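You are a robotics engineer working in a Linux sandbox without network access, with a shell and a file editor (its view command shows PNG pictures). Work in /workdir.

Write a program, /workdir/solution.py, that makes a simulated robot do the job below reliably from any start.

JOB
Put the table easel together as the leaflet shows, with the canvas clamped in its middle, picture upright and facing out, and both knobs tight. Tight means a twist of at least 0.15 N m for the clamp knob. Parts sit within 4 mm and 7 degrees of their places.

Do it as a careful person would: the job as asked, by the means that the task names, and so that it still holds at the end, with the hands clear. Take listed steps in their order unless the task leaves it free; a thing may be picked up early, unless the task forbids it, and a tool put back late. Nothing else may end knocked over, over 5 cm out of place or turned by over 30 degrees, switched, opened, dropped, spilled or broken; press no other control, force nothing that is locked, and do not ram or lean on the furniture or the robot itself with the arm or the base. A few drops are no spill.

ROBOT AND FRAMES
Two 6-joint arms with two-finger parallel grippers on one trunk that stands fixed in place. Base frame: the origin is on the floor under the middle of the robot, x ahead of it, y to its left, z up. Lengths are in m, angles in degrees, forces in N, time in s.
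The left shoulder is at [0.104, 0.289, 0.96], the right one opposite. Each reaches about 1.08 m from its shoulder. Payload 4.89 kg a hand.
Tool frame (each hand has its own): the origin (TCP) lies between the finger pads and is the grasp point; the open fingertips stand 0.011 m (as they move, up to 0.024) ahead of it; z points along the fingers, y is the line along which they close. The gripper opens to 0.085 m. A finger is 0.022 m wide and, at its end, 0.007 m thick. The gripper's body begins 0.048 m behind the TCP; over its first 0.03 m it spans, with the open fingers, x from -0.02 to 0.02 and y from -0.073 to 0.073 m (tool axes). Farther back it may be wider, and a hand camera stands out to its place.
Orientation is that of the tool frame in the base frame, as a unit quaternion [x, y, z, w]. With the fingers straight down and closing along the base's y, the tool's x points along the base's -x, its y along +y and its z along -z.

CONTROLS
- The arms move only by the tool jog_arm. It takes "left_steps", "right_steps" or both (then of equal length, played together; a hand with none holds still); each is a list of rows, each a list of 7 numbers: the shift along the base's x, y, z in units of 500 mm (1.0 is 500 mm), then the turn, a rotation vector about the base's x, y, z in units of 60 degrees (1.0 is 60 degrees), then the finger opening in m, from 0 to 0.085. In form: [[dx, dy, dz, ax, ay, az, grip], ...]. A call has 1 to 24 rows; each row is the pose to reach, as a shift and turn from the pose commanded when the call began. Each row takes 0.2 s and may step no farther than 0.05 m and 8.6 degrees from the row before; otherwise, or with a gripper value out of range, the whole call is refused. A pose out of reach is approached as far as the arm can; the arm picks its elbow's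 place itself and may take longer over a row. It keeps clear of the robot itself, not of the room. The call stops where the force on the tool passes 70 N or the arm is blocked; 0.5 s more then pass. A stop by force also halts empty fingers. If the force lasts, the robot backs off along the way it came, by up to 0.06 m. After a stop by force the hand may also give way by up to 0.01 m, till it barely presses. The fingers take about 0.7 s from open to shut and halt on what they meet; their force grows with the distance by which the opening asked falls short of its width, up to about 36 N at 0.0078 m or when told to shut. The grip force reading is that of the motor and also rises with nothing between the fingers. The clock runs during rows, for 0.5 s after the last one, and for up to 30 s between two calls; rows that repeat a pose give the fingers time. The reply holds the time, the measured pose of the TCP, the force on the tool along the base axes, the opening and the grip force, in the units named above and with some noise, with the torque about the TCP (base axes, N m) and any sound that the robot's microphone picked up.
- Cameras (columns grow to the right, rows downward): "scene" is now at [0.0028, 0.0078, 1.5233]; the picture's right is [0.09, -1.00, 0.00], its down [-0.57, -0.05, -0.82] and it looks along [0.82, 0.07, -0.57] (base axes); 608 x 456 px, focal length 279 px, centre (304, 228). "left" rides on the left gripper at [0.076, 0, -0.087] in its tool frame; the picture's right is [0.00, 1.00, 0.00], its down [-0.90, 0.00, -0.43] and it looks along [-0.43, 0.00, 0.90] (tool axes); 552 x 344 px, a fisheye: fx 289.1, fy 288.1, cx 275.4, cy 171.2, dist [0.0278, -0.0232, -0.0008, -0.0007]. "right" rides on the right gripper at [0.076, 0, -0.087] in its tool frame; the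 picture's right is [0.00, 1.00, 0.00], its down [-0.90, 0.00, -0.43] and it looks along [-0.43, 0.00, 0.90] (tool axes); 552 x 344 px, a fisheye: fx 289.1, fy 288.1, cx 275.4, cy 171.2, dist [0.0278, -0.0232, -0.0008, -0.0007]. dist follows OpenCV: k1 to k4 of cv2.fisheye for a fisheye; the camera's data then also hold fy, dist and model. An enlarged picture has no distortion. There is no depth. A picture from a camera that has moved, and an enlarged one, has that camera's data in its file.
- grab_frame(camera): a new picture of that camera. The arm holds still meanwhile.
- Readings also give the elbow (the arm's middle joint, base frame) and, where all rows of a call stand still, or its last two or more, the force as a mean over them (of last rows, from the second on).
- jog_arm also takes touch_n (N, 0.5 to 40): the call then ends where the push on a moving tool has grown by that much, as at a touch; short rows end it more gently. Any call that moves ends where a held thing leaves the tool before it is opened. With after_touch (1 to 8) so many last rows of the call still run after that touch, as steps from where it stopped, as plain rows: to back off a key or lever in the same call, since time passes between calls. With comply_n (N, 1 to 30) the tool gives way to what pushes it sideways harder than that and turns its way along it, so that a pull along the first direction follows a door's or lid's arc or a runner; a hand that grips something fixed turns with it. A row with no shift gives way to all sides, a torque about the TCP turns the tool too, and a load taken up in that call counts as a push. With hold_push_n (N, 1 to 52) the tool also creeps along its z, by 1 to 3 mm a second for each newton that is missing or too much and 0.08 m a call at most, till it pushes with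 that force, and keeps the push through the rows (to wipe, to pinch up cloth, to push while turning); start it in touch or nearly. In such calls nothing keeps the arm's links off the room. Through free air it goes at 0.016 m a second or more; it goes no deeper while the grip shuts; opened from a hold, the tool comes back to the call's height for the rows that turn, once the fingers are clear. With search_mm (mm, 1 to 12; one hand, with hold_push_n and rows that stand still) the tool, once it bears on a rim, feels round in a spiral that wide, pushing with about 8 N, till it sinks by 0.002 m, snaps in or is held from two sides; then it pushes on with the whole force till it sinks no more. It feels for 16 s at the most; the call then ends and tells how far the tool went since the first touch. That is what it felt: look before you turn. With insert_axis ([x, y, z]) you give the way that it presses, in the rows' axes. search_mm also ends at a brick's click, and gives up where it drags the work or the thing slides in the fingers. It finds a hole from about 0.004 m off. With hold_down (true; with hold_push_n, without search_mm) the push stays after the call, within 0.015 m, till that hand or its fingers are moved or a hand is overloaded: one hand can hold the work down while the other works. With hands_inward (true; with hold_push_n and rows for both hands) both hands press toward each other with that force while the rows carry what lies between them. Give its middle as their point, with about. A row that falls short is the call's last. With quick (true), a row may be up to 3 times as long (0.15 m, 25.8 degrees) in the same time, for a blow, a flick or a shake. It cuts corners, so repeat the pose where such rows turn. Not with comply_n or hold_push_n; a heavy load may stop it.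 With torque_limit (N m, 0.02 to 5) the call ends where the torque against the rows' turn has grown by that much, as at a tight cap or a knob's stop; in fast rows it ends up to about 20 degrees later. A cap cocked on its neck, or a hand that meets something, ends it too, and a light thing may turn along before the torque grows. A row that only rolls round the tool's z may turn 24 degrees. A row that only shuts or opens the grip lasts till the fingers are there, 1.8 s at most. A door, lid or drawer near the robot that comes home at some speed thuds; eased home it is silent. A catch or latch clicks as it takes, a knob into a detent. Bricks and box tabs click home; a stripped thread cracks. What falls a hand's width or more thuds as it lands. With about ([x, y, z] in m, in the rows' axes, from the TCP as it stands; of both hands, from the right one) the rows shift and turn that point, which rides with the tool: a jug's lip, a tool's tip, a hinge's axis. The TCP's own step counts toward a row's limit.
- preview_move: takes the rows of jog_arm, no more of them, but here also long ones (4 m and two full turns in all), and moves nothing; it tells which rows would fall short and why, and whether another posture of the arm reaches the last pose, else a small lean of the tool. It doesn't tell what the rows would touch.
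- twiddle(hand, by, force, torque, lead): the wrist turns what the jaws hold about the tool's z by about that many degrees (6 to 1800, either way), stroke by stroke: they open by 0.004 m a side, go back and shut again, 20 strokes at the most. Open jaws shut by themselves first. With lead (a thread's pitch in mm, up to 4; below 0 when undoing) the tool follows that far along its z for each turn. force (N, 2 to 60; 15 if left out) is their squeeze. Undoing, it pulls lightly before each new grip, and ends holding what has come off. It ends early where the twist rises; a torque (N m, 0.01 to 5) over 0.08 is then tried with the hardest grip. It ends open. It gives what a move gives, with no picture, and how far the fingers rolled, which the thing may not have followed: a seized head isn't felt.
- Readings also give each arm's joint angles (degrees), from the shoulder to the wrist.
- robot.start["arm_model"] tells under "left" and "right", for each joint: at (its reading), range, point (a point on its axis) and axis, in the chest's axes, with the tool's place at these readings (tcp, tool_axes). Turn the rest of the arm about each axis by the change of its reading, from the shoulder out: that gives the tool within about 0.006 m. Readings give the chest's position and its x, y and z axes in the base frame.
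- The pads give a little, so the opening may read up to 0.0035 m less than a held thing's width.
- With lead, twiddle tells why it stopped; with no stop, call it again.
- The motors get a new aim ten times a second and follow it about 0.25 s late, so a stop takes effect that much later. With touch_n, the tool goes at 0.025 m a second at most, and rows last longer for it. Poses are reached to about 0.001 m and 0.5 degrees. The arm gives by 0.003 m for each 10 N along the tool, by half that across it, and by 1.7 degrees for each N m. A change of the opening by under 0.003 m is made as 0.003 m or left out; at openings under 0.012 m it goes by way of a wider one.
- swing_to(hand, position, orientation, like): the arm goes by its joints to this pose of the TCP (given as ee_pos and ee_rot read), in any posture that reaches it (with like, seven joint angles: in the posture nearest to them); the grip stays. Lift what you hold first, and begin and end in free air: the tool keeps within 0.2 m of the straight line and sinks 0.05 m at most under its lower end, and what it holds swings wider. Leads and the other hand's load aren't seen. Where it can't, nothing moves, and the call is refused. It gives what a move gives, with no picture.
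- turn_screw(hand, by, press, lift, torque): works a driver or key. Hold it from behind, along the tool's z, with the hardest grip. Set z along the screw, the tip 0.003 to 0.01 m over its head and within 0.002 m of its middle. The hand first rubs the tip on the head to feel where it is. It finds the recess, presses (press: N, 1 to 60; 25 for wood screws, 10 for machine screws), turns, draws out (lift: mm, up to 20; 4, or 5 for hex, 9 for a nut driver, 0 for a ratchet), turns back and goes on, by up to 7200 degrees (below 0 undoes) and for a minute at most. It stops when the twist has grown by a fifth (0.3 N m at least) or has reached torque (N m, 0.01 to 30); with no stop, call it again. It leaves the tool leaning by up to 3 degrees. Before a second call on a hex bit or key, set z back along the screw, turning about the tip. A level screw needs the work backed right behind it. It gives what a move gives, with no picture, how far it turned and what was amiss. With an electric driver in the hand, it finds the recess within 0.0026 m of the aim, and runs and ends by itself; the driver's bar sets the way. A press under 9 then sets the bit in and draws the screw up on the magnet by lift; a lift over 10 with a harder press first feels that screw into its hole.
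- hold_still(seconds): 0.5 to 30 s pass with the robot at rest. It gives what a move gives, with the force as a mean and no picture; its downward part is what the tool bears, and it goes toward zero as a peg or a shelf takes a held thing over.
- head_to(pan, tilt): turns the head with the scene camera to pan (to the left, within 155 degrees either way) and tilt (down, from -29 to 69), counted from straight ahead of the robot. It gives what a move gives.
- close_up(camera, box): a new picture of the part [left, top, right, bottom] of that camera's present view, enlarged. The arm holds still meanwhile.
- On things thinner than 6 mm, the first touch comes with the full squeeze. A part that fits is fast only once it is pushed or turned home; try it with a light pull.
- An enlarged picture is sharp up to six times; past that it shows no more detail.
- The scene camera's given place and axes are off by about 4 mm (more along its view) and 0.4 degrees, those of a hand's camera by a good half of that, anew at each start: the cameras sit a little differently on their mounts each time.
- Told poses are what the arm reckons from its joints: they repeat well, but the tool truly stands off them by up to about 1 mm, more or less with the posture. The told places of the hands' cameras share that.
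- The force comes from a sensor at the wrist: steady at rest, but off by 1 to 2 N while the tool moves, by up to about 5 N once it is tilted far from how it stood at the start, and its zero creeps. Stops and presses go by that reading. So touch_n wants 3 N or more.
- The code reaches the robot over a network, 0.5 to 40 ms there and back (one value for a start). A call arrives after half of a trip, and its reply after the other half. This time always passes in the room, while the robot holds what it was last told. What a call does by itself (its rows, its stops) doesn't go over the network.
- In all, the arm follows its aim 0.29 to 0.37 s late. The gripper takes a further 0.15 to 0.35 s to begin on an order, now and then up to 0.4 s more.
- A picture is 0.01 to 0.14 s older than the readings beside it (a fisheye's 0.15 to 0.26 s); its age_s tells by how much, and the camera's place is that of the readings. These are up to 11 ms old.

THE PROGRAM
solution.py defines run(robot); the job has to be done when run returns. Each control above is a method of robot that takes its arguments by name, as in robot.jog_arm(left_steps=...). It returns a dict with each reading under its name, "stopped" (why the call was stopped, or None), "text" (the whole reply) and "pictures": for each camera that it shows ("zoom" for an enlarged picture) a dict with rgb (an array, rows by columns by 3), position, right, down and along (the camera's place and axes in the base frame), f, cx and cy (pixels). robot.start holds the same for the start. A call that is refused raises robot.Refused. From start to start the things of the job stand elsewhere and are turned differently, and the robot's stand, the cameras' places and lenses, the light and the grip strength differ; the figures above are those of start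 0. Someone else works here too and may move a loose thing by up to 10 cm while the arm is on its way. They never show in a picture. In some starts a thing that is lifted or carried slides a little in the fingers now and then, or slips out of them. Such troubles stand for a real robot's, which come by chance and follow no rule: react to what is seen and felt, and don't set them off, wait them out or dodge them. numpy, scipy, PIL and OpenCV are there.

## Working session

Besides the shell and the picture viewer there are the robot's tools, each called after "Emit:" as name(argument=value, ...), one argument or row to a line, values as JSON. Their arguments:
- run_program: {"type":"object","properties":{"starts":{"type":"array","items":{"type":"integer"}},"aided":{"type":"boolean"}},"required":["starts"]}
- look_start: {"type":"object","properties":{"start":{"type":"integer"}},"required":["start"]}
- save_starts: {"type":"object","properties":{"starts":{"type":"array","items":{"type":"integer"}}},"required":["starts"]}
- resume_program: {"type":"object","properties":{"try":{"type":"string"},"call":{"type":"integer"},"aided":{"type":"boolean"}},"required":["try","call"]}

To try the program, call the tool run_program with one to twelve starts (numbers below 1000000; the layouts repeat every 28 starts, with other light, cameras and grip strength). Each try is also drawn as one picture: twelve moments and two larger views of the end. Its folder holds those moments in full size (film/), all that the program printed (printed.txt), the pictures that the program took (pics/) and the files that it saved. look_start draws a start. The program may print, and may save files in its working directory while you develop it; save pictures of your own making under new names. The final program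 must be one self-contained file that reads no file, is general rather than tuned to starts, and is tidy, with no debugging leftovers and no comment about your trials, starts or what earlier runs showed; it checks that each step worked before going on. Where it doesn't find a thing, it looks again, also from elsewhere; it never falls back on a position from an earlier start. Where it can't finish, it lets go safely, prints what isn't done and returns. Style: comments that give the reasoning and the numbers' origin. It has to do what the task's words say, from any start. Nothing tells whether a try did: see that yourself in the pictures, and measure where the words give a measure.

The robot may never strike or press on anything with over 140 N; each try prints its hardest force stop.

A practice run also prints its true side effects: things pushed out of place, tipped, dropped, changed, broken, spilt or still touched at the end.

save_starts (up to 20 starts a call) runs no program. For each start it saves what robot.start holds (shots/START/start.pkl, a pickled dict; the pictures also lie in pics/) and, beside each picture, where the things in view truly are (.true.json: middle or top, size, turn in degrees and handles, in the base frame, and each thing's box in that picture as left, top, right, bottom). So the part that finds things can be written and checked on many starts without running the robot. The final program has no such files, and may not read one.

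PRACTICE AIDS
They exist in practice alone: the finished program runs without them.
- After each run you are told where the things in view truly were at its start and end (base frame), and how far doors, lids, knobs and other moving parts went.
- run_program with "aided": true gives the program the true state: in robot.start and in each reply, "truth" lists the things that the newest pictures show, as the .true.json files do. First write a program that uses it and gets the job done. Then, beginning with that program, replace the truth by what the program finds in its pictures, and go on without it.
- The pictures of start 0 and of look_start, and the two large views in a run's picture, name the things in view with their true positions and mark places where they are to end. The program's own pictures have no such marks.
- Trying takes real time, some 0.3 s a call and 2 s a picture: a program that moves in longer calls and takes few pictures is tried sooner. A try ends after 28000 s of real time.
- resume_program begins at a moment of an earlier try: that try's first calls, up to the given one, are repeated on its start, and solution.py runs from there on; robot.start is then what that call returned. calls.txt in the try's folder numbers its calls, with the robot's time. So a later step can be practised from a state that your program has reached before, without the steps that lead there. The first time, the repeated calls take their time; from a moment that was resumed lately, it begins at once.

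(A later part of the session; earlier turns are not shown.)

```bash
cd /workdir/runs; for s in 14 3 21 6; do echo "--- $s"; grep -v "saved\|best_fit" 030_start$s/log.txt | grep -B6 -A12 "slipped" | cut -c1-170 | sed 's/STOP jog_arm stopped.*/STOP touch/'; done
```

```text
--- 14
[780s c335] == usable top rail {'left': [0.0, 0.0], 'right': [0.01, 0.01]} 0.0s
[780s c335] pick ('left', np.float64(0.022), '[ 0.   40.8  28.17] r[-127.28 -127.28   -0.  ]', array([0., 0., 1.]), 'skew', 0, 'passes', 1) 3.3s
[794s c340] see_lying True [-30.12 364.7   -0.51] r[-0.02 -0.02 90.02]
[800s c343] take True left 0.0221 33.7 [ 0.33 -0.   -0.04] r[-0.   -0.07  0.  ]
[814s c347] STOP touch
[814s c347] SOUND heard thud
[816s c347] Setback: the top rail slipped out of the fingers.
[831s c355] confirm top rail False
[843s c360] spot_in top rail 3 [  9.1  320.54  12.05] r[ 131.65 -122.06    0.99] 8s
[858s c364] confirm top rail True
[858s c364] == usable top rail {'left': [0.0, 0.0], 'right': [0.01, 0.01]} 0.0s
[858s c364] pick ('left', np.float64(0.022), '[ 0.   40.8  26.17] r[-127.28  127.28    0.  ]', array([0., 0., 1.]), 'skew', 0, 'passes', 1) 0.6s
[864s c367] see_lying True [  9.19 320.15  -0.14] r[ -0.31   0.09 -85.51]
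[871s c371] take False left 0.0358 0.1 
[873s c372] Setback: the left hand didn't get the top rail.
[886s c378] confirm top rail False
[897s c383] spot_in top rail 3 [ 69.42 281.21  12.41] r[ 136.23 -116.93    0.92] 7s
[911s c387] confirm top rail True
[911s c387] == usable top rail {'left': [0.0, 0.0], 'right': [0.01, 0.01]} 0.0s
--- 3
[842s c379] DONE clamp cpu 23
[842s c379] == usable top rail {'left': [0.0, 0.0], 'right': []} 0.0s
[842s c379] pick ('left', np.float64(0.022), '[-0.   -0.   28.17] r[-127.28 -127.28   -0.  ]', array([0., 0., 1.]), 'skew', 0, 'passes', 2) 3.4s
[853s c382] see_lying True [-29.64 364.28   0.21] r[-0.03 -0.02 90.  ]
[859s c385] take True left 0.0219 35.0 [-0.14 -0.   -0.4 ] r[-0.   -0.22  0.  ]
[875s c393] STOP touch
[878s c393] Setback: the top rail slipped out of the fingers.
[895s c401] confirm top rail False
[904s c406] spot_in top rail 3 None 9s
[920s c411] spot_in top rail 3 [-193.51  329.41    8.69] r[ 0.03 96.51  0.13] 8s
[935s c415] confirm top rail False
[952s c420] spot_in top rail 3 None 8s
[970s c427] spot_in top rail 3 [-39.05  -5.74  20.54] r[   0.05   -0.06 -143.32] 6s
[983s c431] confirm top rail True
[983s c431] == usable top rail {'left': [0.0, 0.0], 'right': []} 0.0s
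[983s c431] pick ('left', np.float64(0.022), '[  0.    13.6  -16.17] r[ -0.  -0. -90.]', array([0., 0., 1.]), 'skew', 0, 'passes', 2) 1.1s
[993s c435] see_lying True [-38.22  -6.1   32.79] r[  56.72 -170.38   -0.38]
[999s c438] take True left 0.0219 34.1 [-0.13  0.    0.63] r[ 0.    0.13 -0.  ]
[1016s c447] see_held 0.93 [(0.97, 210.0), (0.9, 262.0)] grasp [ -0.86  14.39 -14.51] r[ -0.43   0.04 -90.1 ]
--- 21
[202s c77] DONE upright cpu 4
[202s c77] == usable upright {'left': [0.3, 0.5], 'right': [0.3, 0.5, 0.74, 0.77]} 0.0s
[202s c77] pick ('left', np.float64(0.022), '[-14.65   0.   118.93] r[  0. 105.   0.]', array([0., 0., 1.]), 'skew', 0, 'passes', 0) 0.0s
[218s c85] see_lying True [-150.5   204.85   14.31] r[ 0.02 89.78 -0.02]
[224s c88] take True left 0.0219 34.6 [-0.25  0.   -0.37] r[ 0.   -0.19  0.  ]
[224s c89] STOP touch
[226s c89] Setback: the upright slipped out of the fingers.
[244s c97] confirm upright True
[244s c97] == usable upright {'left': [0.3, 0.5], 'right': [0.3, 0.5, 0.74, 0.77]} 0.0s
[244s c97] pick ('left', np.float64(0.022), '[-14.65   0.   118.93] r[  0. 105.   0.]', array([0., 0., 1.]), 'skew', 0, 'passes', 0) 0.0s
[248s c100] see_lying True [-155.1   204.37   14.76] r[-0.24 89.73 -0.32]
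[254s c103] take True left 0.0219 35.0 [ 0.52  0.   -0.61] r[ 0.   -0.14  0.  ]
[267s c109]   carry [-0.34 -0.82 53.31] r[-0.36  0.04  0.03] F[ 0.63 -1.    2.14] T[0.   0.4  0.21]
[274s c114] see_held 0.96 [(0.98, 146.0), (0.99, 106.0), (0.66, 22.0)] grasp [-16.97   0.23 118.25] r[  0.71 104.71  -0.51]
[274s c114]   joint [ 0.84 -1.06 53.56] r[-0.39  0.2   0.96] F[ 0.32 -0.2   1.07] T[-0.03  0.22  0.09] []
[277s c115]   carry [ 0.77  1.3  53.11] r[ 0.38 -0.22  0.12] F[ 0.99 -1.2   1.29] T[0.01 0.28 0.24]
[279s c116]   carry [-1.32 -0.21 42.63] r[-0.11  0.36 -0.18] F[ 0.6  -1.9   2.34] T[0.02 0.43 0.33]
[279s c117] STOP touch
[281s c117]   slide [-0.4  -0.32 40.12] r[-0.03 -0.06 -0.11] F[ 1.56 -1.1   3.22] T[0.02 0.35 0.23]
--- 6
[786s c343] == usable clamp {'left': [0.0, 0.0], 'right': [0.0, 0.0]} 0.0s
[786s c343] pick None 0.3s
[786s c343] any_hold right 0.049 0.082 [ 178.86 -252.9    22.76] r[-134.89  -60.89  -37.66] [0. 0. 1.] skew 26 12.0s
[805s c346] see_lying True [ 188.13 -238.25   -3.87] r[  2.57  25.04 -12.43]
[812s c349] take True right 0.0556 21.0 [ 3.28  0.   -4.24] r[-0.   0.7  0. ]
[812s c350] STOP touch
[814s c350] Setback: the clamp slipped out of the fingers.
[839s c359] confirm clamp True
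[839s c359] == usable clamp {'left': [0.0, 0.0], 'right': [0.0, 0.0]} 0.0s
[839s c359] pick None 0.4s
[839s c359] any_hold right 0.049 0.077 [ 175.16 -286.37   23.33] r[-133.24  -57.54  -37.18] [0. 0. 1.] skew 20 13.3s
[858s c362] see_lying True [ 195.5  -235.95   -3.78] r[  3.65  25.17 -18.09]
[865s c365] take True right 0.0504 21.9 [ 1.42  0.   -1.42] r[-0.    0.12  0.  ]
[867s c366] pick ('left', np.float64(0.049), '[ -8.2  -45.07  17.62] r[-90.73 -90.73 -52.38]', array([0., 0., 1.]), 'skew', 0, 'passes', 1) 0.9s
[888s c372] STOP touch
[895s c374] set_down [-121.87 -348.65    5.89] r[ -4.46   1.   165.51]
[904s c379] confirm clamp True
[904s c379] pick ('left', np.float64(0.049), '[ -8.2  -33.38  26.59] r[-119.27 -119.27  -15.7 ]', array([0., 0., 1.]), 'skew', 0, 'passes', 1) 1.0s
[919s c384] see_lying True [-121.89 -351.17    3.12] r[-12.27   1.36 165.29]
```

```bash
cd /workdir/dev; wc -l s*.py; cat s8_easel.py
```

```text
    83 s0_head.py
   145 s1_shape.py
   175 s2_parts.py
    98 s3_arm.py
   271 s4_vision.py
   281 s5_rig.py
   105 s6_survey.py
   262 s6x_find.py
   442 s7_handle.py
   520 s8_easel.py
  2382 total
# ---------------------------------------------------------------------------
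# Putting the parts in their places
# ---------------------------------------------------------------------------

ATTEMPTS = 11           # at one step


class Seat:
    """Where a part belongs. It gets there along its own z axis, from above.

    place: gives the part's pose when it is home; mates: the things that it meets on its way;
    rim: how far above home (mm) it first can catch on them; looks: the heights at which it is
    lined up by sight; spots: the points of it (mm) that those pictures are to show, seen about
    along sight; slant: how far it keeps to the front for each mm above the rim; push: the force
    (N) that the easel bears on the way in.
    """

    ways = list(itertools.product(SIDE, (0, 180)))      # hands, and their rolls on the grasps

    def __init__(self, part, place, mates, grasps, rim, looks, spots, sight, push=8, slant=0,
                 offset=np.eye(4)):
        self.part, self.place, self.mates, self.grasps = part, place, mates, grasps
        self.rim, self.looks, self.spots, self.sight = rim, looks, np.array(spots) * MM, sight
        self.push, self.slant, self.offset = push, slant, offset

    def at(self, height):
        return self.place() @ self.offset @ shift(-self.slant * max(0, height - self.rim - 3), 0, height)

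    def height(self):
        """How far the part is above home, in mm."""
        return (inv(self.at(0)) @ self.part.place)[2, 3] / MM

    def is_over(self):
        """Whether the part is on or near its way in."""
        return gap(self.part.place, self.at(self.height()))[0] < 15 * MM and self.height() > -8

    def is_home(self):
        """Whether the part is well within the 4 mm and 7 degrees that the job allows."""
        off = min((inv(self.place()) @ self.part.place @ twin for twin in self.part.kind.twins),
                  key=lambda off: gap(off, np.eye(4))[1])
        middle = self.part.kind.middle
        degrees = angle(off[:3, 2], Z) if self.part.kind.round else gap(off, np.eye(4))[1]
        return np.linalg.norm(apply(off, middle) - middle) < 3 * MM and degrees < 5

    def fill(self, rig):
        bring(rig, self)
        lower(rig, self)
        hand = self.part.hand
        let_go(rig, self.part)
        look_at_seat(rig, self, hand)
        if not self.is_home():
            raise Setback(f"the {self.part.kind.name} didn't stay in its place")


def usable(rig, seat):
    """For each hand the grasps with which it can bring the part home and leave it."""
    solids, wanted = rig.solids(but=[seat.part]), {hand: [] for hand in SIDE}
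    for (hand, roll), grasp in itertools.product(seat.ways, seat.grasps):
        tool = grasp.tool @ turn(Z, roll)
        tools = np.array([seat.at(0) @ tool, seat.at(0) @ tool @ shift(z=-40),
                          seat.at(seat.rim) @ tool, seat.at(seat.looks[0] + 12) @ tool])
        joints = solve_arm(hand, tools)
        if np.isnan(joints).any():
            continue
        fingers = padded(hand_balls(grasp.pinch.width + LET_GO), 0.035)
        finger_room = min(solids.clearance(placed_balls(T, fingers)) for T in tools)
        arm_room = min(solids.clearance(arm_at(hand, q)[1]) for q in joints)
        if finger_room > 0 and arm_room > 2 * MM:
            cost = grasp.cost + strain(joints).max() + max(0, 1 - arm_room / (20 * MM))
            wanted[hand] += map(Grasp(grasp.pinch, tool, cost).turned, seat.part.kind.twins)
    return {hand: sorted(grasps, key=lambda grasp: grasp.cost) for hand, grasps in wanted.items()}


def turn_to_suit(rig, part, wanted):
    """Of the turns that leave the held part the same, takes the one its grasp was chosen for."""
    best = min(wanted, key=lambda grasp: gap(grasp.tool, part.grasp.tool)[1] + 5 * grasp.cost)
    part.grasp = part.grasp.turned(inv(best.twin))
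    part.place = rig.tool(part.hand) @ inv(part.grasp.tool)


def square_up(rig, but=()):
    """Takes the fitted parts to be just in their seats."""
    for thing in rig.easel:
        if thing.seat and thing not in but:
            thing.place = thing.seat.place()


def play_of(rig, part):
    """How far a part of the easel may be from where it would be with everything square."""
    if part.kind is BASE:                   # it has about 1 mm of play in its cleats
        return Doubt(rig.easel, (0.7, 0.7, 0.1), (0.05, 0.05, 0.5))
    if part.kind is UPRIGHT:                # 0.2 mm of play each way in a socket 40 mm deep
        return Doubt([part], 0.4, (0.45, 0.45, 0.8), part.place @ shift(z=SOCKET_DEPTH / 2))
    return Doubt([part], (1.5, 1.5, 0.7), 0.7)


def views_of(rig, hand, points):
    """Pictures by the other hand, this one and the head, and the doubts of their cameras."""
    views = [rig.snap(camera, points) for camera in (OTHER[hand], hand, "scene")]
    return views, [camera_doubt(view) for view in views]


def look_at_joint(rig, seat):
    """Finds the held part and its mates in the same pictures, so that camera errors cancel."""
    part = seat.part
    views, doubts = views_of(rig, part.hand, np.vstack(
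        [cube(spot, 22) for height in (seat.rim, seat.height())
         for spot in apply(seat.at(height), seat.spots)]))
    square_up(rig)
    share = see_held(rig, part, views, seat.mates, [play_of(rig, mate) for mate in seat.mates] + doubts)
    square_up(rig, seat.mates)
    if share < 0.5:
        raise Setback(f"the {part.kind.name} isn't seen in the fingers")


def carry(rig, part, place, pace=4, **options):
    """Moves a held part straight to a pose, allowing for how the tool stands off its aim."""
    return rig.line(part.hand, place @ inv(part.place) @ rig.aim[part.hand], pace, **options)


def line_up(rig, seat):
    part, hand = seat.part, seat.part.hand
    above = seat.at(seat.looks[0] + 12) @ part.grasp.tool
    make_way(rig, hand, above)
    rig.travel(hand, above)
    for height in seat.looks:
        if carry(rig, part, seat.at(height), touch_n=6):
            raise Setback(f"the {part.kind.name} met something on its way")
        if height == seat.looks[0]:
            spots = np.vstack([apply(seat.at(h), seat.spots) for h in (seat.rim + 1, height)])
            home = solve_arm(hand, seat.at(0) @ part.grasp.tool)
            sight = np.array(seat.sight) * (1, SIDE[hand], 1)
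            rig.watch(OTHER[hand], spots, sight, avoid=rig.body(hand, home))
        for _ in range(3):
            look_at_joint(rig, seat)
            distance, degrees = gap(part.place, seat.at(height))
            carry(rig, part, seat.at(height))
            if distance < 4 * MM and degrees < 3:
                break


def feel_in(rig, seat):
    """From the rim, lets the hand feel round for the way in."""
    hand = seat.part.hand
    rig.play(hand, [rig.aim[hand]] * 4, hold_push_n=seat.push, search_mm=3,
             insert_axis=(-seat.at(0)[:3, 2]).tolist())
    rig.aim[hand] = rig.tool(hand)


def grope(rig, seat):
    """From the rim, tries spot after spot with a light touch, each time the likeliest one left.

    That is for where the hand's own search, which pushes with 8 N, would tip the easel.
    """
    part, spots = seat.part, np.mgrid[-3:3.1:0.2, -3:3.1:0.2].reshape(2, -1).T
    odds, aim = (1 + (spots ** 2).sum(1)) ** -2.0, np.zeros(2)
    for _ in range(10):
        tried = apply(inv(seat.at(0)) @ part.place, seat.spots[0])[:2] / MM
        # The chamfers draw a part in from about 0.7 mm off.
        odds *= 1 - 0.95 * np.exp(-(np.linalg.norm(spots - tried, axis=1) / 0.7) ** 4)
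        # The joints' friction makes the part land beside its aim, much the same each time.
        aim = spots[odds.argmax()] - np.clip(tried - aim, -1, 1)
        carry(rig, part, seat.at(seat.rim + 2) @ shift(*aim), rest=1)
        slide(rig, seat, 7, 0.7, 3.5)
        if seat.height() < seat.rim - 3:
            return


def lower(rig, seat):
    part = seat.part
    carry(rig, part, seat.at(seat.rim + 3), 3, touch_n=4, rest=1)
    if slide(rig, seat, min(8, seat.height() - 1), 0.7, 3.5) and seat.height() > seat.rim - 3:
        (feel_in if seat.push >= 8 else grope)(rig, seat)
        if seat.height() > seat.rim - 3:
            raise Setback(f"the {part.kind.name} didn't go in")
    if seat.height() > 6:
        slide(rig, seat, seat.height() - 4, 5 if seat.push >= 8 else 1.5, seat.push)
    slide(rig, seat, seat.height() + 4, 0.7, min(5, seat.push))
    if abs(seat.height()) > 3:
        raise Setback(f"the {part.kind.name} isn't home")


def slide(rig, seat, mm, pace, force):
    hand = seat.part.hand
    return rig.line(hand, moved(rig.aim[hand], -seat.at(0)[:3, 2] * mm * MM), pace, touch_n=force)


def look_at_seat(rig, seat, hand):
    """Finds how a part sits once the hand has left it."""
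    part, things = seat.part, [*seat.mates, seat.part]
    views, doubts = views_of(rig, hand, np.vstack(
        [cube(spot, 30) for spot in apply(seat.place(), [*seat.spots, part.kind.middle])]))
    square_up(rig)
    part.place = seat.place()
    fit(views, things, rig.seen(), [play_of(rig, thing) for thing in things] + doubts)
    if support(views, [part], rig.seen())[0] < 0.5:
        raise Setback(f"the {part.kind.name} isn't seen in its place")


def take_stock(rig, seat, start_over):
    """After a setback: backs the part out if it is still held, and else finds out where it is."""
    part = seat.part
    with contextlib.suppress(Setback):
        rig.rest(1.5)                       # fingers that have lost their part need time to shut
    if part.hand:
        if seat.is_over() and seat.height() < seat.looks[0]:
            slide(rig, seat, seat.height() - seat.looks[0], 3, 8)
        if not start_over or part.kind is CANVAS:       # laid flat, the canvas can't be taken again
            return
        set_down(rig, part)
    if part.place is not None:
        part.place = seat.place() if seat.is_over() and seat.height() < seat.rim else part.rested
    clear_away(rig)
    guess = part.place
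    locate(rig, part, guess)
    if guess is not None and gap(guess, part.place)[0] > 10 * MM:
        # Whatever lay along its way may have been pushed aside.
        trail = np.vstack([placed_balls(between(guess, part.place, share), part.kind.balls)
                           for share in np.linspace(0, 1, 6)])
        for other in [thing for thing in rig.things if thing is not part and thing not in rig.easel]:
            if (other.place is not None
                    and other.kind.solids.clearance(placed_balls(inv(other.place), trail)) < 3 * MM):
                with contextlib.suppress(Setback):      # it is looked for again when it is due
                    locate(rig, other, other.place)


def clear_away(rig):
    for hand in SIDE:
        if not rig.opening[hand]:
            open_and_leave(rig, hand)
        rig.park(hand)


def bring(rig, seat):
    """Brings the part from wherever it is to just over its seat."""
    square_up(rig)
    wanted = usable(rig, seat)
    fetch(rig, seat.part, wanted)
    turn_to_suit(rig, seat.part, wanted[seat.part.hand])
    line_up(rig, seat)


def put_in(rig, seat):
    """Does one step of the leaflet, afresh after each setback."""
    part = seat.part
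    for attempt in range(ATTEMPTS):
        try:
            rig.whim = 0.4 * max(0, attempt - 1)
            if attempt or part.place is None:
                take_stock(rig, seat, start_over=attempt in (4, 8))
            if part.hand or not seat.is_home():
                seat.fill(rig)
            part.seat = seat
            rig.easel.append(part)
            return
        except Setback as setback:
            print(f"Setback: {setback}.")
    raise Setback(f"the {part.kind.name} couldn't be put in")


# ---------------------------------------------------------------------------
# The knobs. No arm reaches over the studs, so the wrist can't roll them on: the
# hand comes from the front and swings about the stud, stroke by stroke.
# ---------------------------------------------------------------------------

THREAD_START = 6.8      # so far over the rail (mm) a knob that is slipped on meets the thread
THREAD_TURNS = 6        # from there to the rail
PITCH = 1               # mm
# A knob that turns freely reads up to 0.12 N m. Once it bears, the twist grows by 0.011 N m a
# degree until the pads slip, at 0.3 to 0.65 N m. The first 30 degrees of a stroke can be lost
# on its twelve sides. So two strokes that each end over TIGHT leave it well over the 0.15 asked.
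SHORTEST_STROKE, TIGHT = 60, 0.2
# Whenever a hand is at work on the easel, the pegs creep out under the ledge, by up to 0.4 mm
# a stroke. They are pressed home after each of these rounds of strokes, before they are 4 mm out.
ROUNDS = (4, 7, 7, 7, 7, 7, 7)


class Stud(Seat):
    """A knob's seat. Heights count from the start of the thread."""

    ways = [("left", 0)]        # that arm reaches farther round; from below, its camera sees the hole
    to_go = firm = 0            # degrees that are left to turn; strokes that have ended tight

    def is_home(self):
        return self.firm >= 2 and super().is_home()

    def fill(self, rig):
        knob, hand = self.part, self.ways[0][0]
        if knob.hand or not self.is_over() or self.height() > self.rim - 3:
            bring(rig, self)
            rig.park(OTHER[hand])
            first = max(-55, sweep(rig, self, hand, knob.grasp.tool)[0])
            lower(rig, self)
            # The first stroke is made while the hand still holds the knob square to the stud.
            swing(rig, hand, self.place(), first, first / 360 * PITCH)
            self.to_go, self.firm = THREAD_TURNS * 360 + first, 0
            let_go(rig, knob)
        for strokes in ROUNDS:
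            screw_down(rig, self, hand, strokes)
            if self.firm >= 2:
                break
            press_pegs(rig)
        look_at_seat(rig, self, hand)
        if not self.is_home():
            raise Setback("a knob didn't get tight on the rail")


def sweep(rig, seat, hand, tool):
    """Between which turns about the stud (degrees) the hand is free with this grasp."""
    solids = rig.solids(but=[seat.part])
    balls = padded(hand_balls(KNOB.pinches[0].width + LET_GO), 0.07)    # a swinging wrist cuts corners

    def free(yaw):
        at = seat.place() @ turn(Z, yaw) @ tool
        q, drawn_back = solve_arm(hand, np.array([at, at @ shift(z=-40)]))
        return (strain(q) < 0.6 and strain(drawn_back) < 1.5
                and solids.clearance(placed_balls(at, balls)) > 0
                and solids.clearance(arm_at(hand, q)[1]) > 10 * MM)
    return [way * max(itertools.takewhile(lambda far: free(way * far), range(0, 95, 5)), default=0)
            for way in (-1, 1)]


def swing(rig, hand, axis, degrees, mm):
    """Turns the tool about the z axis of a pose while it moves so far along it."""
    shares = np.linspace(0, 1, int(abs(degrees) / 8.4) + 2)
    return rig.play(hand, [axis @ turn(Z, degrees * share) @ shift(z=mm * share) @ inv(axis)
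                           @ rig.aim[hand] for share in [*shares[1:], 1]])


def height_on_stud(rig, seat, hand):
    """How far over the rail the knob is seen, in mm."""
    knob = seat.part
    view = rig.snap(hand, cube(knob.middle(), 35))
    fit([view], [*seat.mates, knob], rig.seen(),
        [Doubt([view], 1, 0.1), Doubt([knob], (0.3, 0.3, 1.5), (1, 1, 0.01), knob.place)])
    return (inv(seat.place()) @ knob.place)[2, 3] / MM


def screw_down(rig, seat, hand, strokes):
    """Gives a knob that is on its stud so many strokes, or as many as make it tight."""
    knob, axis = seat.part, seat.place()
    grasp, (low, high) = max(((grasp, sweep(rig, seat, hand, grasp.tool)) for grasp in seat.grasps),
                             key=lambda option: np.ptp(option[1]) - 50 * option[0].cost)
    opening, yaw = grasp.pinch.width + LET_GO, 0
    height = max(0, seat.to_go / 360 * PITCH)
    knob.place = axis @ shift(z=height)
    rig.ready_fingers(hand, opening)
    rig.travel(hand, knob.place @ grasp.tool @ shift(z=-40))
    rig.glide(hand, knob.place @ grasp.tool, 5)
    # A thread may catch late, and pads may slip. One picture tells the height to about 1.5 mm.
    seat.to_go = max(seat.to_go, (height_on_stud(rig, seat, hand) - 1.6) / PITCH * 360)

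    def twist_read():
        return np.dot(rig.reading[hand + "_ft_torque"], axis[:3, 2])

    for _ in range(strokes):
        span = min(max(seat.to_go, SHORTEST_STROKE), high - low)
        start = np.clip(span / 2, low + span, high)
        begin, end = np.maximum(0, seat.to_go - np.array((0, span))) / 360 * PITCH
        if swing(rig, hand, axis, start - yaw, begin - height):
            raise Setback("the open hand was stopped at a knob")
        rig.set_fingers(hand, 0)
        if abs(rig.width(hand) - grasp.pinch.width) > 4 * MM:
            raise Setback("a knob isn't on its stud")
        stopped = swing(rig, hand, axis, -span, end - begin)
        yaw, height, seat.to_go = start - span, end, seat.to_go - span
        # The sensor's zero changes with the hand's pose, so it is read again there, unloaded.
        loaded = twist_read()
        rig.set_fingers(hand, opening)
        seat.firm += loaded - twist_read() > TIGHT
        if stopped or seat.firm >= 2:
            seat.to_go = 0                  # only a knob that bears stops a stroke
            break
    knob.place = axis @ shift(z=height)
    rig.glide(hand, rig.aim[hand] @ shift(z=-40), 8)


def press_pegs(rig, hand="left"):
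    """Pushes both pegs home with an edge of the shut fingertips, which pass under the ledge."""
    rig.ready_fingers(hand, 0)
    for peg in (thing for thing in rig.easel if thing.kind is PEG):
        clear, near, past = (peg.seat.place() @ frame((PEG_HEAD + out) * MM * Z, leaning(105), Y)
                             @ pose((11 * MM, 0, -fingertip(0))) for out in (30, 9, -6))
        make_way(rig, hand, clear)
        rig.travel(hand, clear)
        rig.glide(hand, near, 5, touch_n=5, rest=1)
        rig.line(hand, past, 0.7, touch_n=5)        # a peg slides at 2 N; over 6 N tips the easel
        rig.glide(hand, clear, 10)


def pegs_are_home(rig, hand="right"):
    """Looks at the pegs from the side, and at the base, which a knob's twist turns in its cleats."""
    square_up(rig)
    base, pegs = rig.easel[0], [thing for thing in rig.easel if thing.kind is PEG]
    heads = np.vstack([apply(peg.place, cube(PEG_HEAD / 2 * MM * Z, 6)) for peg in pegs])
    rig.park(OTHER[hand])
    rig.watch(hand, heads, (0.4, 0.9, 0), (0.22, 0.27))
    views, doubts = views_of(rig, hand, cube(apply(base.place @ BLOCK, (0, 0, 0)), (50, 90, 60)))
    fit(views, [base, *pegs], rig.seen(),
        [Doubt(rig.easel, (1.5, 1.5, 0.1), (0.05, 0.05, 1.5)),
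         *(Doubt([peg], (0.5, 0.5, 3), (0.7, 0.7, 0.01), peg.place) for peg in pegs), *doubts])
    return all(peg.seat.is_home() for peg in pegs) and support(views, pegs, rig.seen())[0] > 0.5


def settle_pegs(rig):
    for _ in range(4):
        with contextlib.suppress(Setback):
            press_pegs(rig)
            if pegs_are_home(rig):
                return
    raise Setback("the pegs have crept out and can't be pressed home")


# ---------------------------------------------------------------------------
# The job
# ---------------------------------------------------------------------------

def leaning(degrees, yaw=0):
    """The direction toward the easel's back, tipped down and then turned to the left."""
    return (turn(Z, yaw) @ turn(Y, degrees))[:3, 0]


def seats(rig):
    """The leaflet's steps 2 to 9. Its step 1, the base, lies ready between its cleats."""
    uprights, pegs, knobs = ([t for t in rig.things if t.kind is kind] for kind in (UPRIGHT, PEG, KNOB))
    base, ledge, canvas, clamp, rail, cup = (next(t for t in rig.things if t.kind is kind)
                                             for kind in (BASE, LEDGE, CANVAS, CLAMP, RAIL, CUP))
    both = [(0, -SPAN, 0), (0, SPAN, 0)]

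    def across(height):
        """Midway between the uprights, so high above their feet."""
        right, left = (upright.place @ shift(z=height) for upright in uprights)
        return frame((right + left)[:3, 3] / 2, (right + left)[:3, 2], (left - right)[:3, 3])

    def from_front(pinch, bite):
        """Grasps by a bar's thickness, in its middle."""
        spot = pinch.at[:3, 3] / MM - (pinch.size[0] / 2 / MM, 0, 0)
        return [grasp_at(pinch, spot, X, Z, bite)]

    for upright, y in zip(uprights, (-SPAN, SPAN)):
        yield Seat(upright, lambda y=y: base.place @ BLOCK @ shift(0, y, -SOCKET_DEPTH), [base],
                   [grasp_at(UPRIGHT.pinches[0], (0, 0, 115), leaning(lean), Y, 9, lean / 50)
                    for lean in (15, 25)],
                   SOCKET_DEPTH, [SOCKET_DEPTH + 13], [(0, 0, 0)], (0.6, 0.6, -0.55))
    for peg, upright in zip(pegs, uprights):
        yield Seat(peg, lambda upright=upright: upright.place @ shift(-7, 0, PEG_HOLE) @ ALONG_HOLE,
                   [base, upright],
                   [grasp_at(PEG.pinches[0], (0, 0, 12), leaning(90 + lean), Y, 5, lean / 50)
                    for lean in (15, 25, 35)],
                   PEG_PIN, [PEG_PIN + 8], [(0, 0, -PEG_PIN), (0, 0, 0)], (0.45, 0.8, -0.4), push=3.5)
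    ledge_height, from_side = PEG_HOLE + 7, (0.6, 0.75, -0.25)
    rim = UPRIGHT_LENGTH - ledge_height
    yield Seat(ledge, lambda: across(ledge_height), uprights, from_front(LEDGE.pinches[1], 16),
               rim, [rim + 36, rim + 11], both, from_side)
    # Beside an upright, 14 mm of the canvas are free for the fingers. Where the arms don't reach
    # that far back, the canvas is stood on the ledge more upright and settles back by itself.
    by_edge = [grasp_at(CANVAS.pinches[0], (0, 80 * side, z), leaning(lean, -90 * side), X, bite, cost)
               for side in (1, -1) for z, cost in ((65, 0), (40, 0.2))
               for lean, bite in ((20, 9), (35, 7), (50, 5))]
    for tilt in (0, 5, 10):
        seat = Seat(canvas, lambda: ledge.place @ shift(-15.3, 0, BAR), [ledge, *uprights], by_edge,
                    7, [7 + 15], [(0, -80, 0), (0, 80, 0), (0, 0, 60)], (0.9, 0.3, -0.4), slant=1,
                    offset=shift(-8) @ turn(Y, -tilt) @ shift(8))
        if any(grasp.cost < 0.6 for grasp in usable(rig, seat)["left"]):
            break
    yield seat
    clamp_height = ledge_height + BAR + CANVAS_HEIGHT
    rim = UPRIGHT_LENGTH - clamp_height
    yield Seat(clamp, lambda: across(clamp_height), uprights, from_front(CLAMP.pinches[1], 8),
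               rim, [rim + 36, rim + 11], both, from_side)
    rim = STUD_END - UPRIGHT_LENGTH
    yield Seat(rail, lambda: across(UPRIGHT_LENGTH), uprights, from_front(RAIL.pinches[1], 18),
               rim, [rim + 10], both, from_side)
    rim -= RAIL_THICKNESS + THREAD_START
    for knob, upright in zip(knobs, uprights):
        yield Stud(knob, lambda upright=upright: upright.place @ shift(z=UPRIGHT_LENGTH + RAIL_THICKNESS),
                   [upright, rail],
                   [grasp_at(KNOB.pinches[0], (0, 0, 16), leaning(lean), Y, 8, lean / 100)
                    for lean in (8, 20, 35)],
                   rim, [rim + 6], [(0, 0, 0)], (0.15, 1, 0), push=3, offset=shift(z=THREAD_START))
    yield Seat(cup, lambda: base.place @ CUP_RECESS @ shift(z=-RECESS_DEPTH), [base],
               [grasp_at(CUP.pinches[0], (0, 0, 28), leaning(lean), Y, 8, (90 - lean) / 100)
                for lean in (90, 70, 50, 35)],
               RECESS_DEPTH, [RECESS_DEPTH + 12], [(0, 0, 0)], (0.5, 0.7, -0.5))


def survey(rig):
    """Finds the board, the parts in its holders and the four that lie loose."""
    for attempt in range(3):
        try:
            find_board(rig)
            views = calibrate(rig)
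            break
        except Setback:
            if attempt == 2:
                raise
    for kind in (CLAMP, CUP, KNOB, KNOB):
        rig.things.append(Thing(kind))
        with contextlib.suppress(Setback):              # it is looked for again when it is due
            locate(rig, rig.things[-1], views=views)


def run(robot):
    rig = Rig(robot)
    try:
        survey(rig)
        for seat in seats(rig):
            put_in(rig, seat)
            if seat.part.kind in (RAIL, KNOB):
                settle_pegs(rig)
        print("The easel is put together, and both knobs are tight.")
    except (Setback, robot.Refused) as trouble:
        left = ", ".join(thing.kind.name for thing in rig.things if thing not in rig.easel)
        print(f"Not finished: {trouble}. Still to be fitted: {left or 'all parts'}.")
    with contextlib.suppress(Setback, robot.Refused):
        for thing in rig.things:
            if thing.hand:
                set_down(rig, thing)
        if rig.things:
            clear_away(rig)
```

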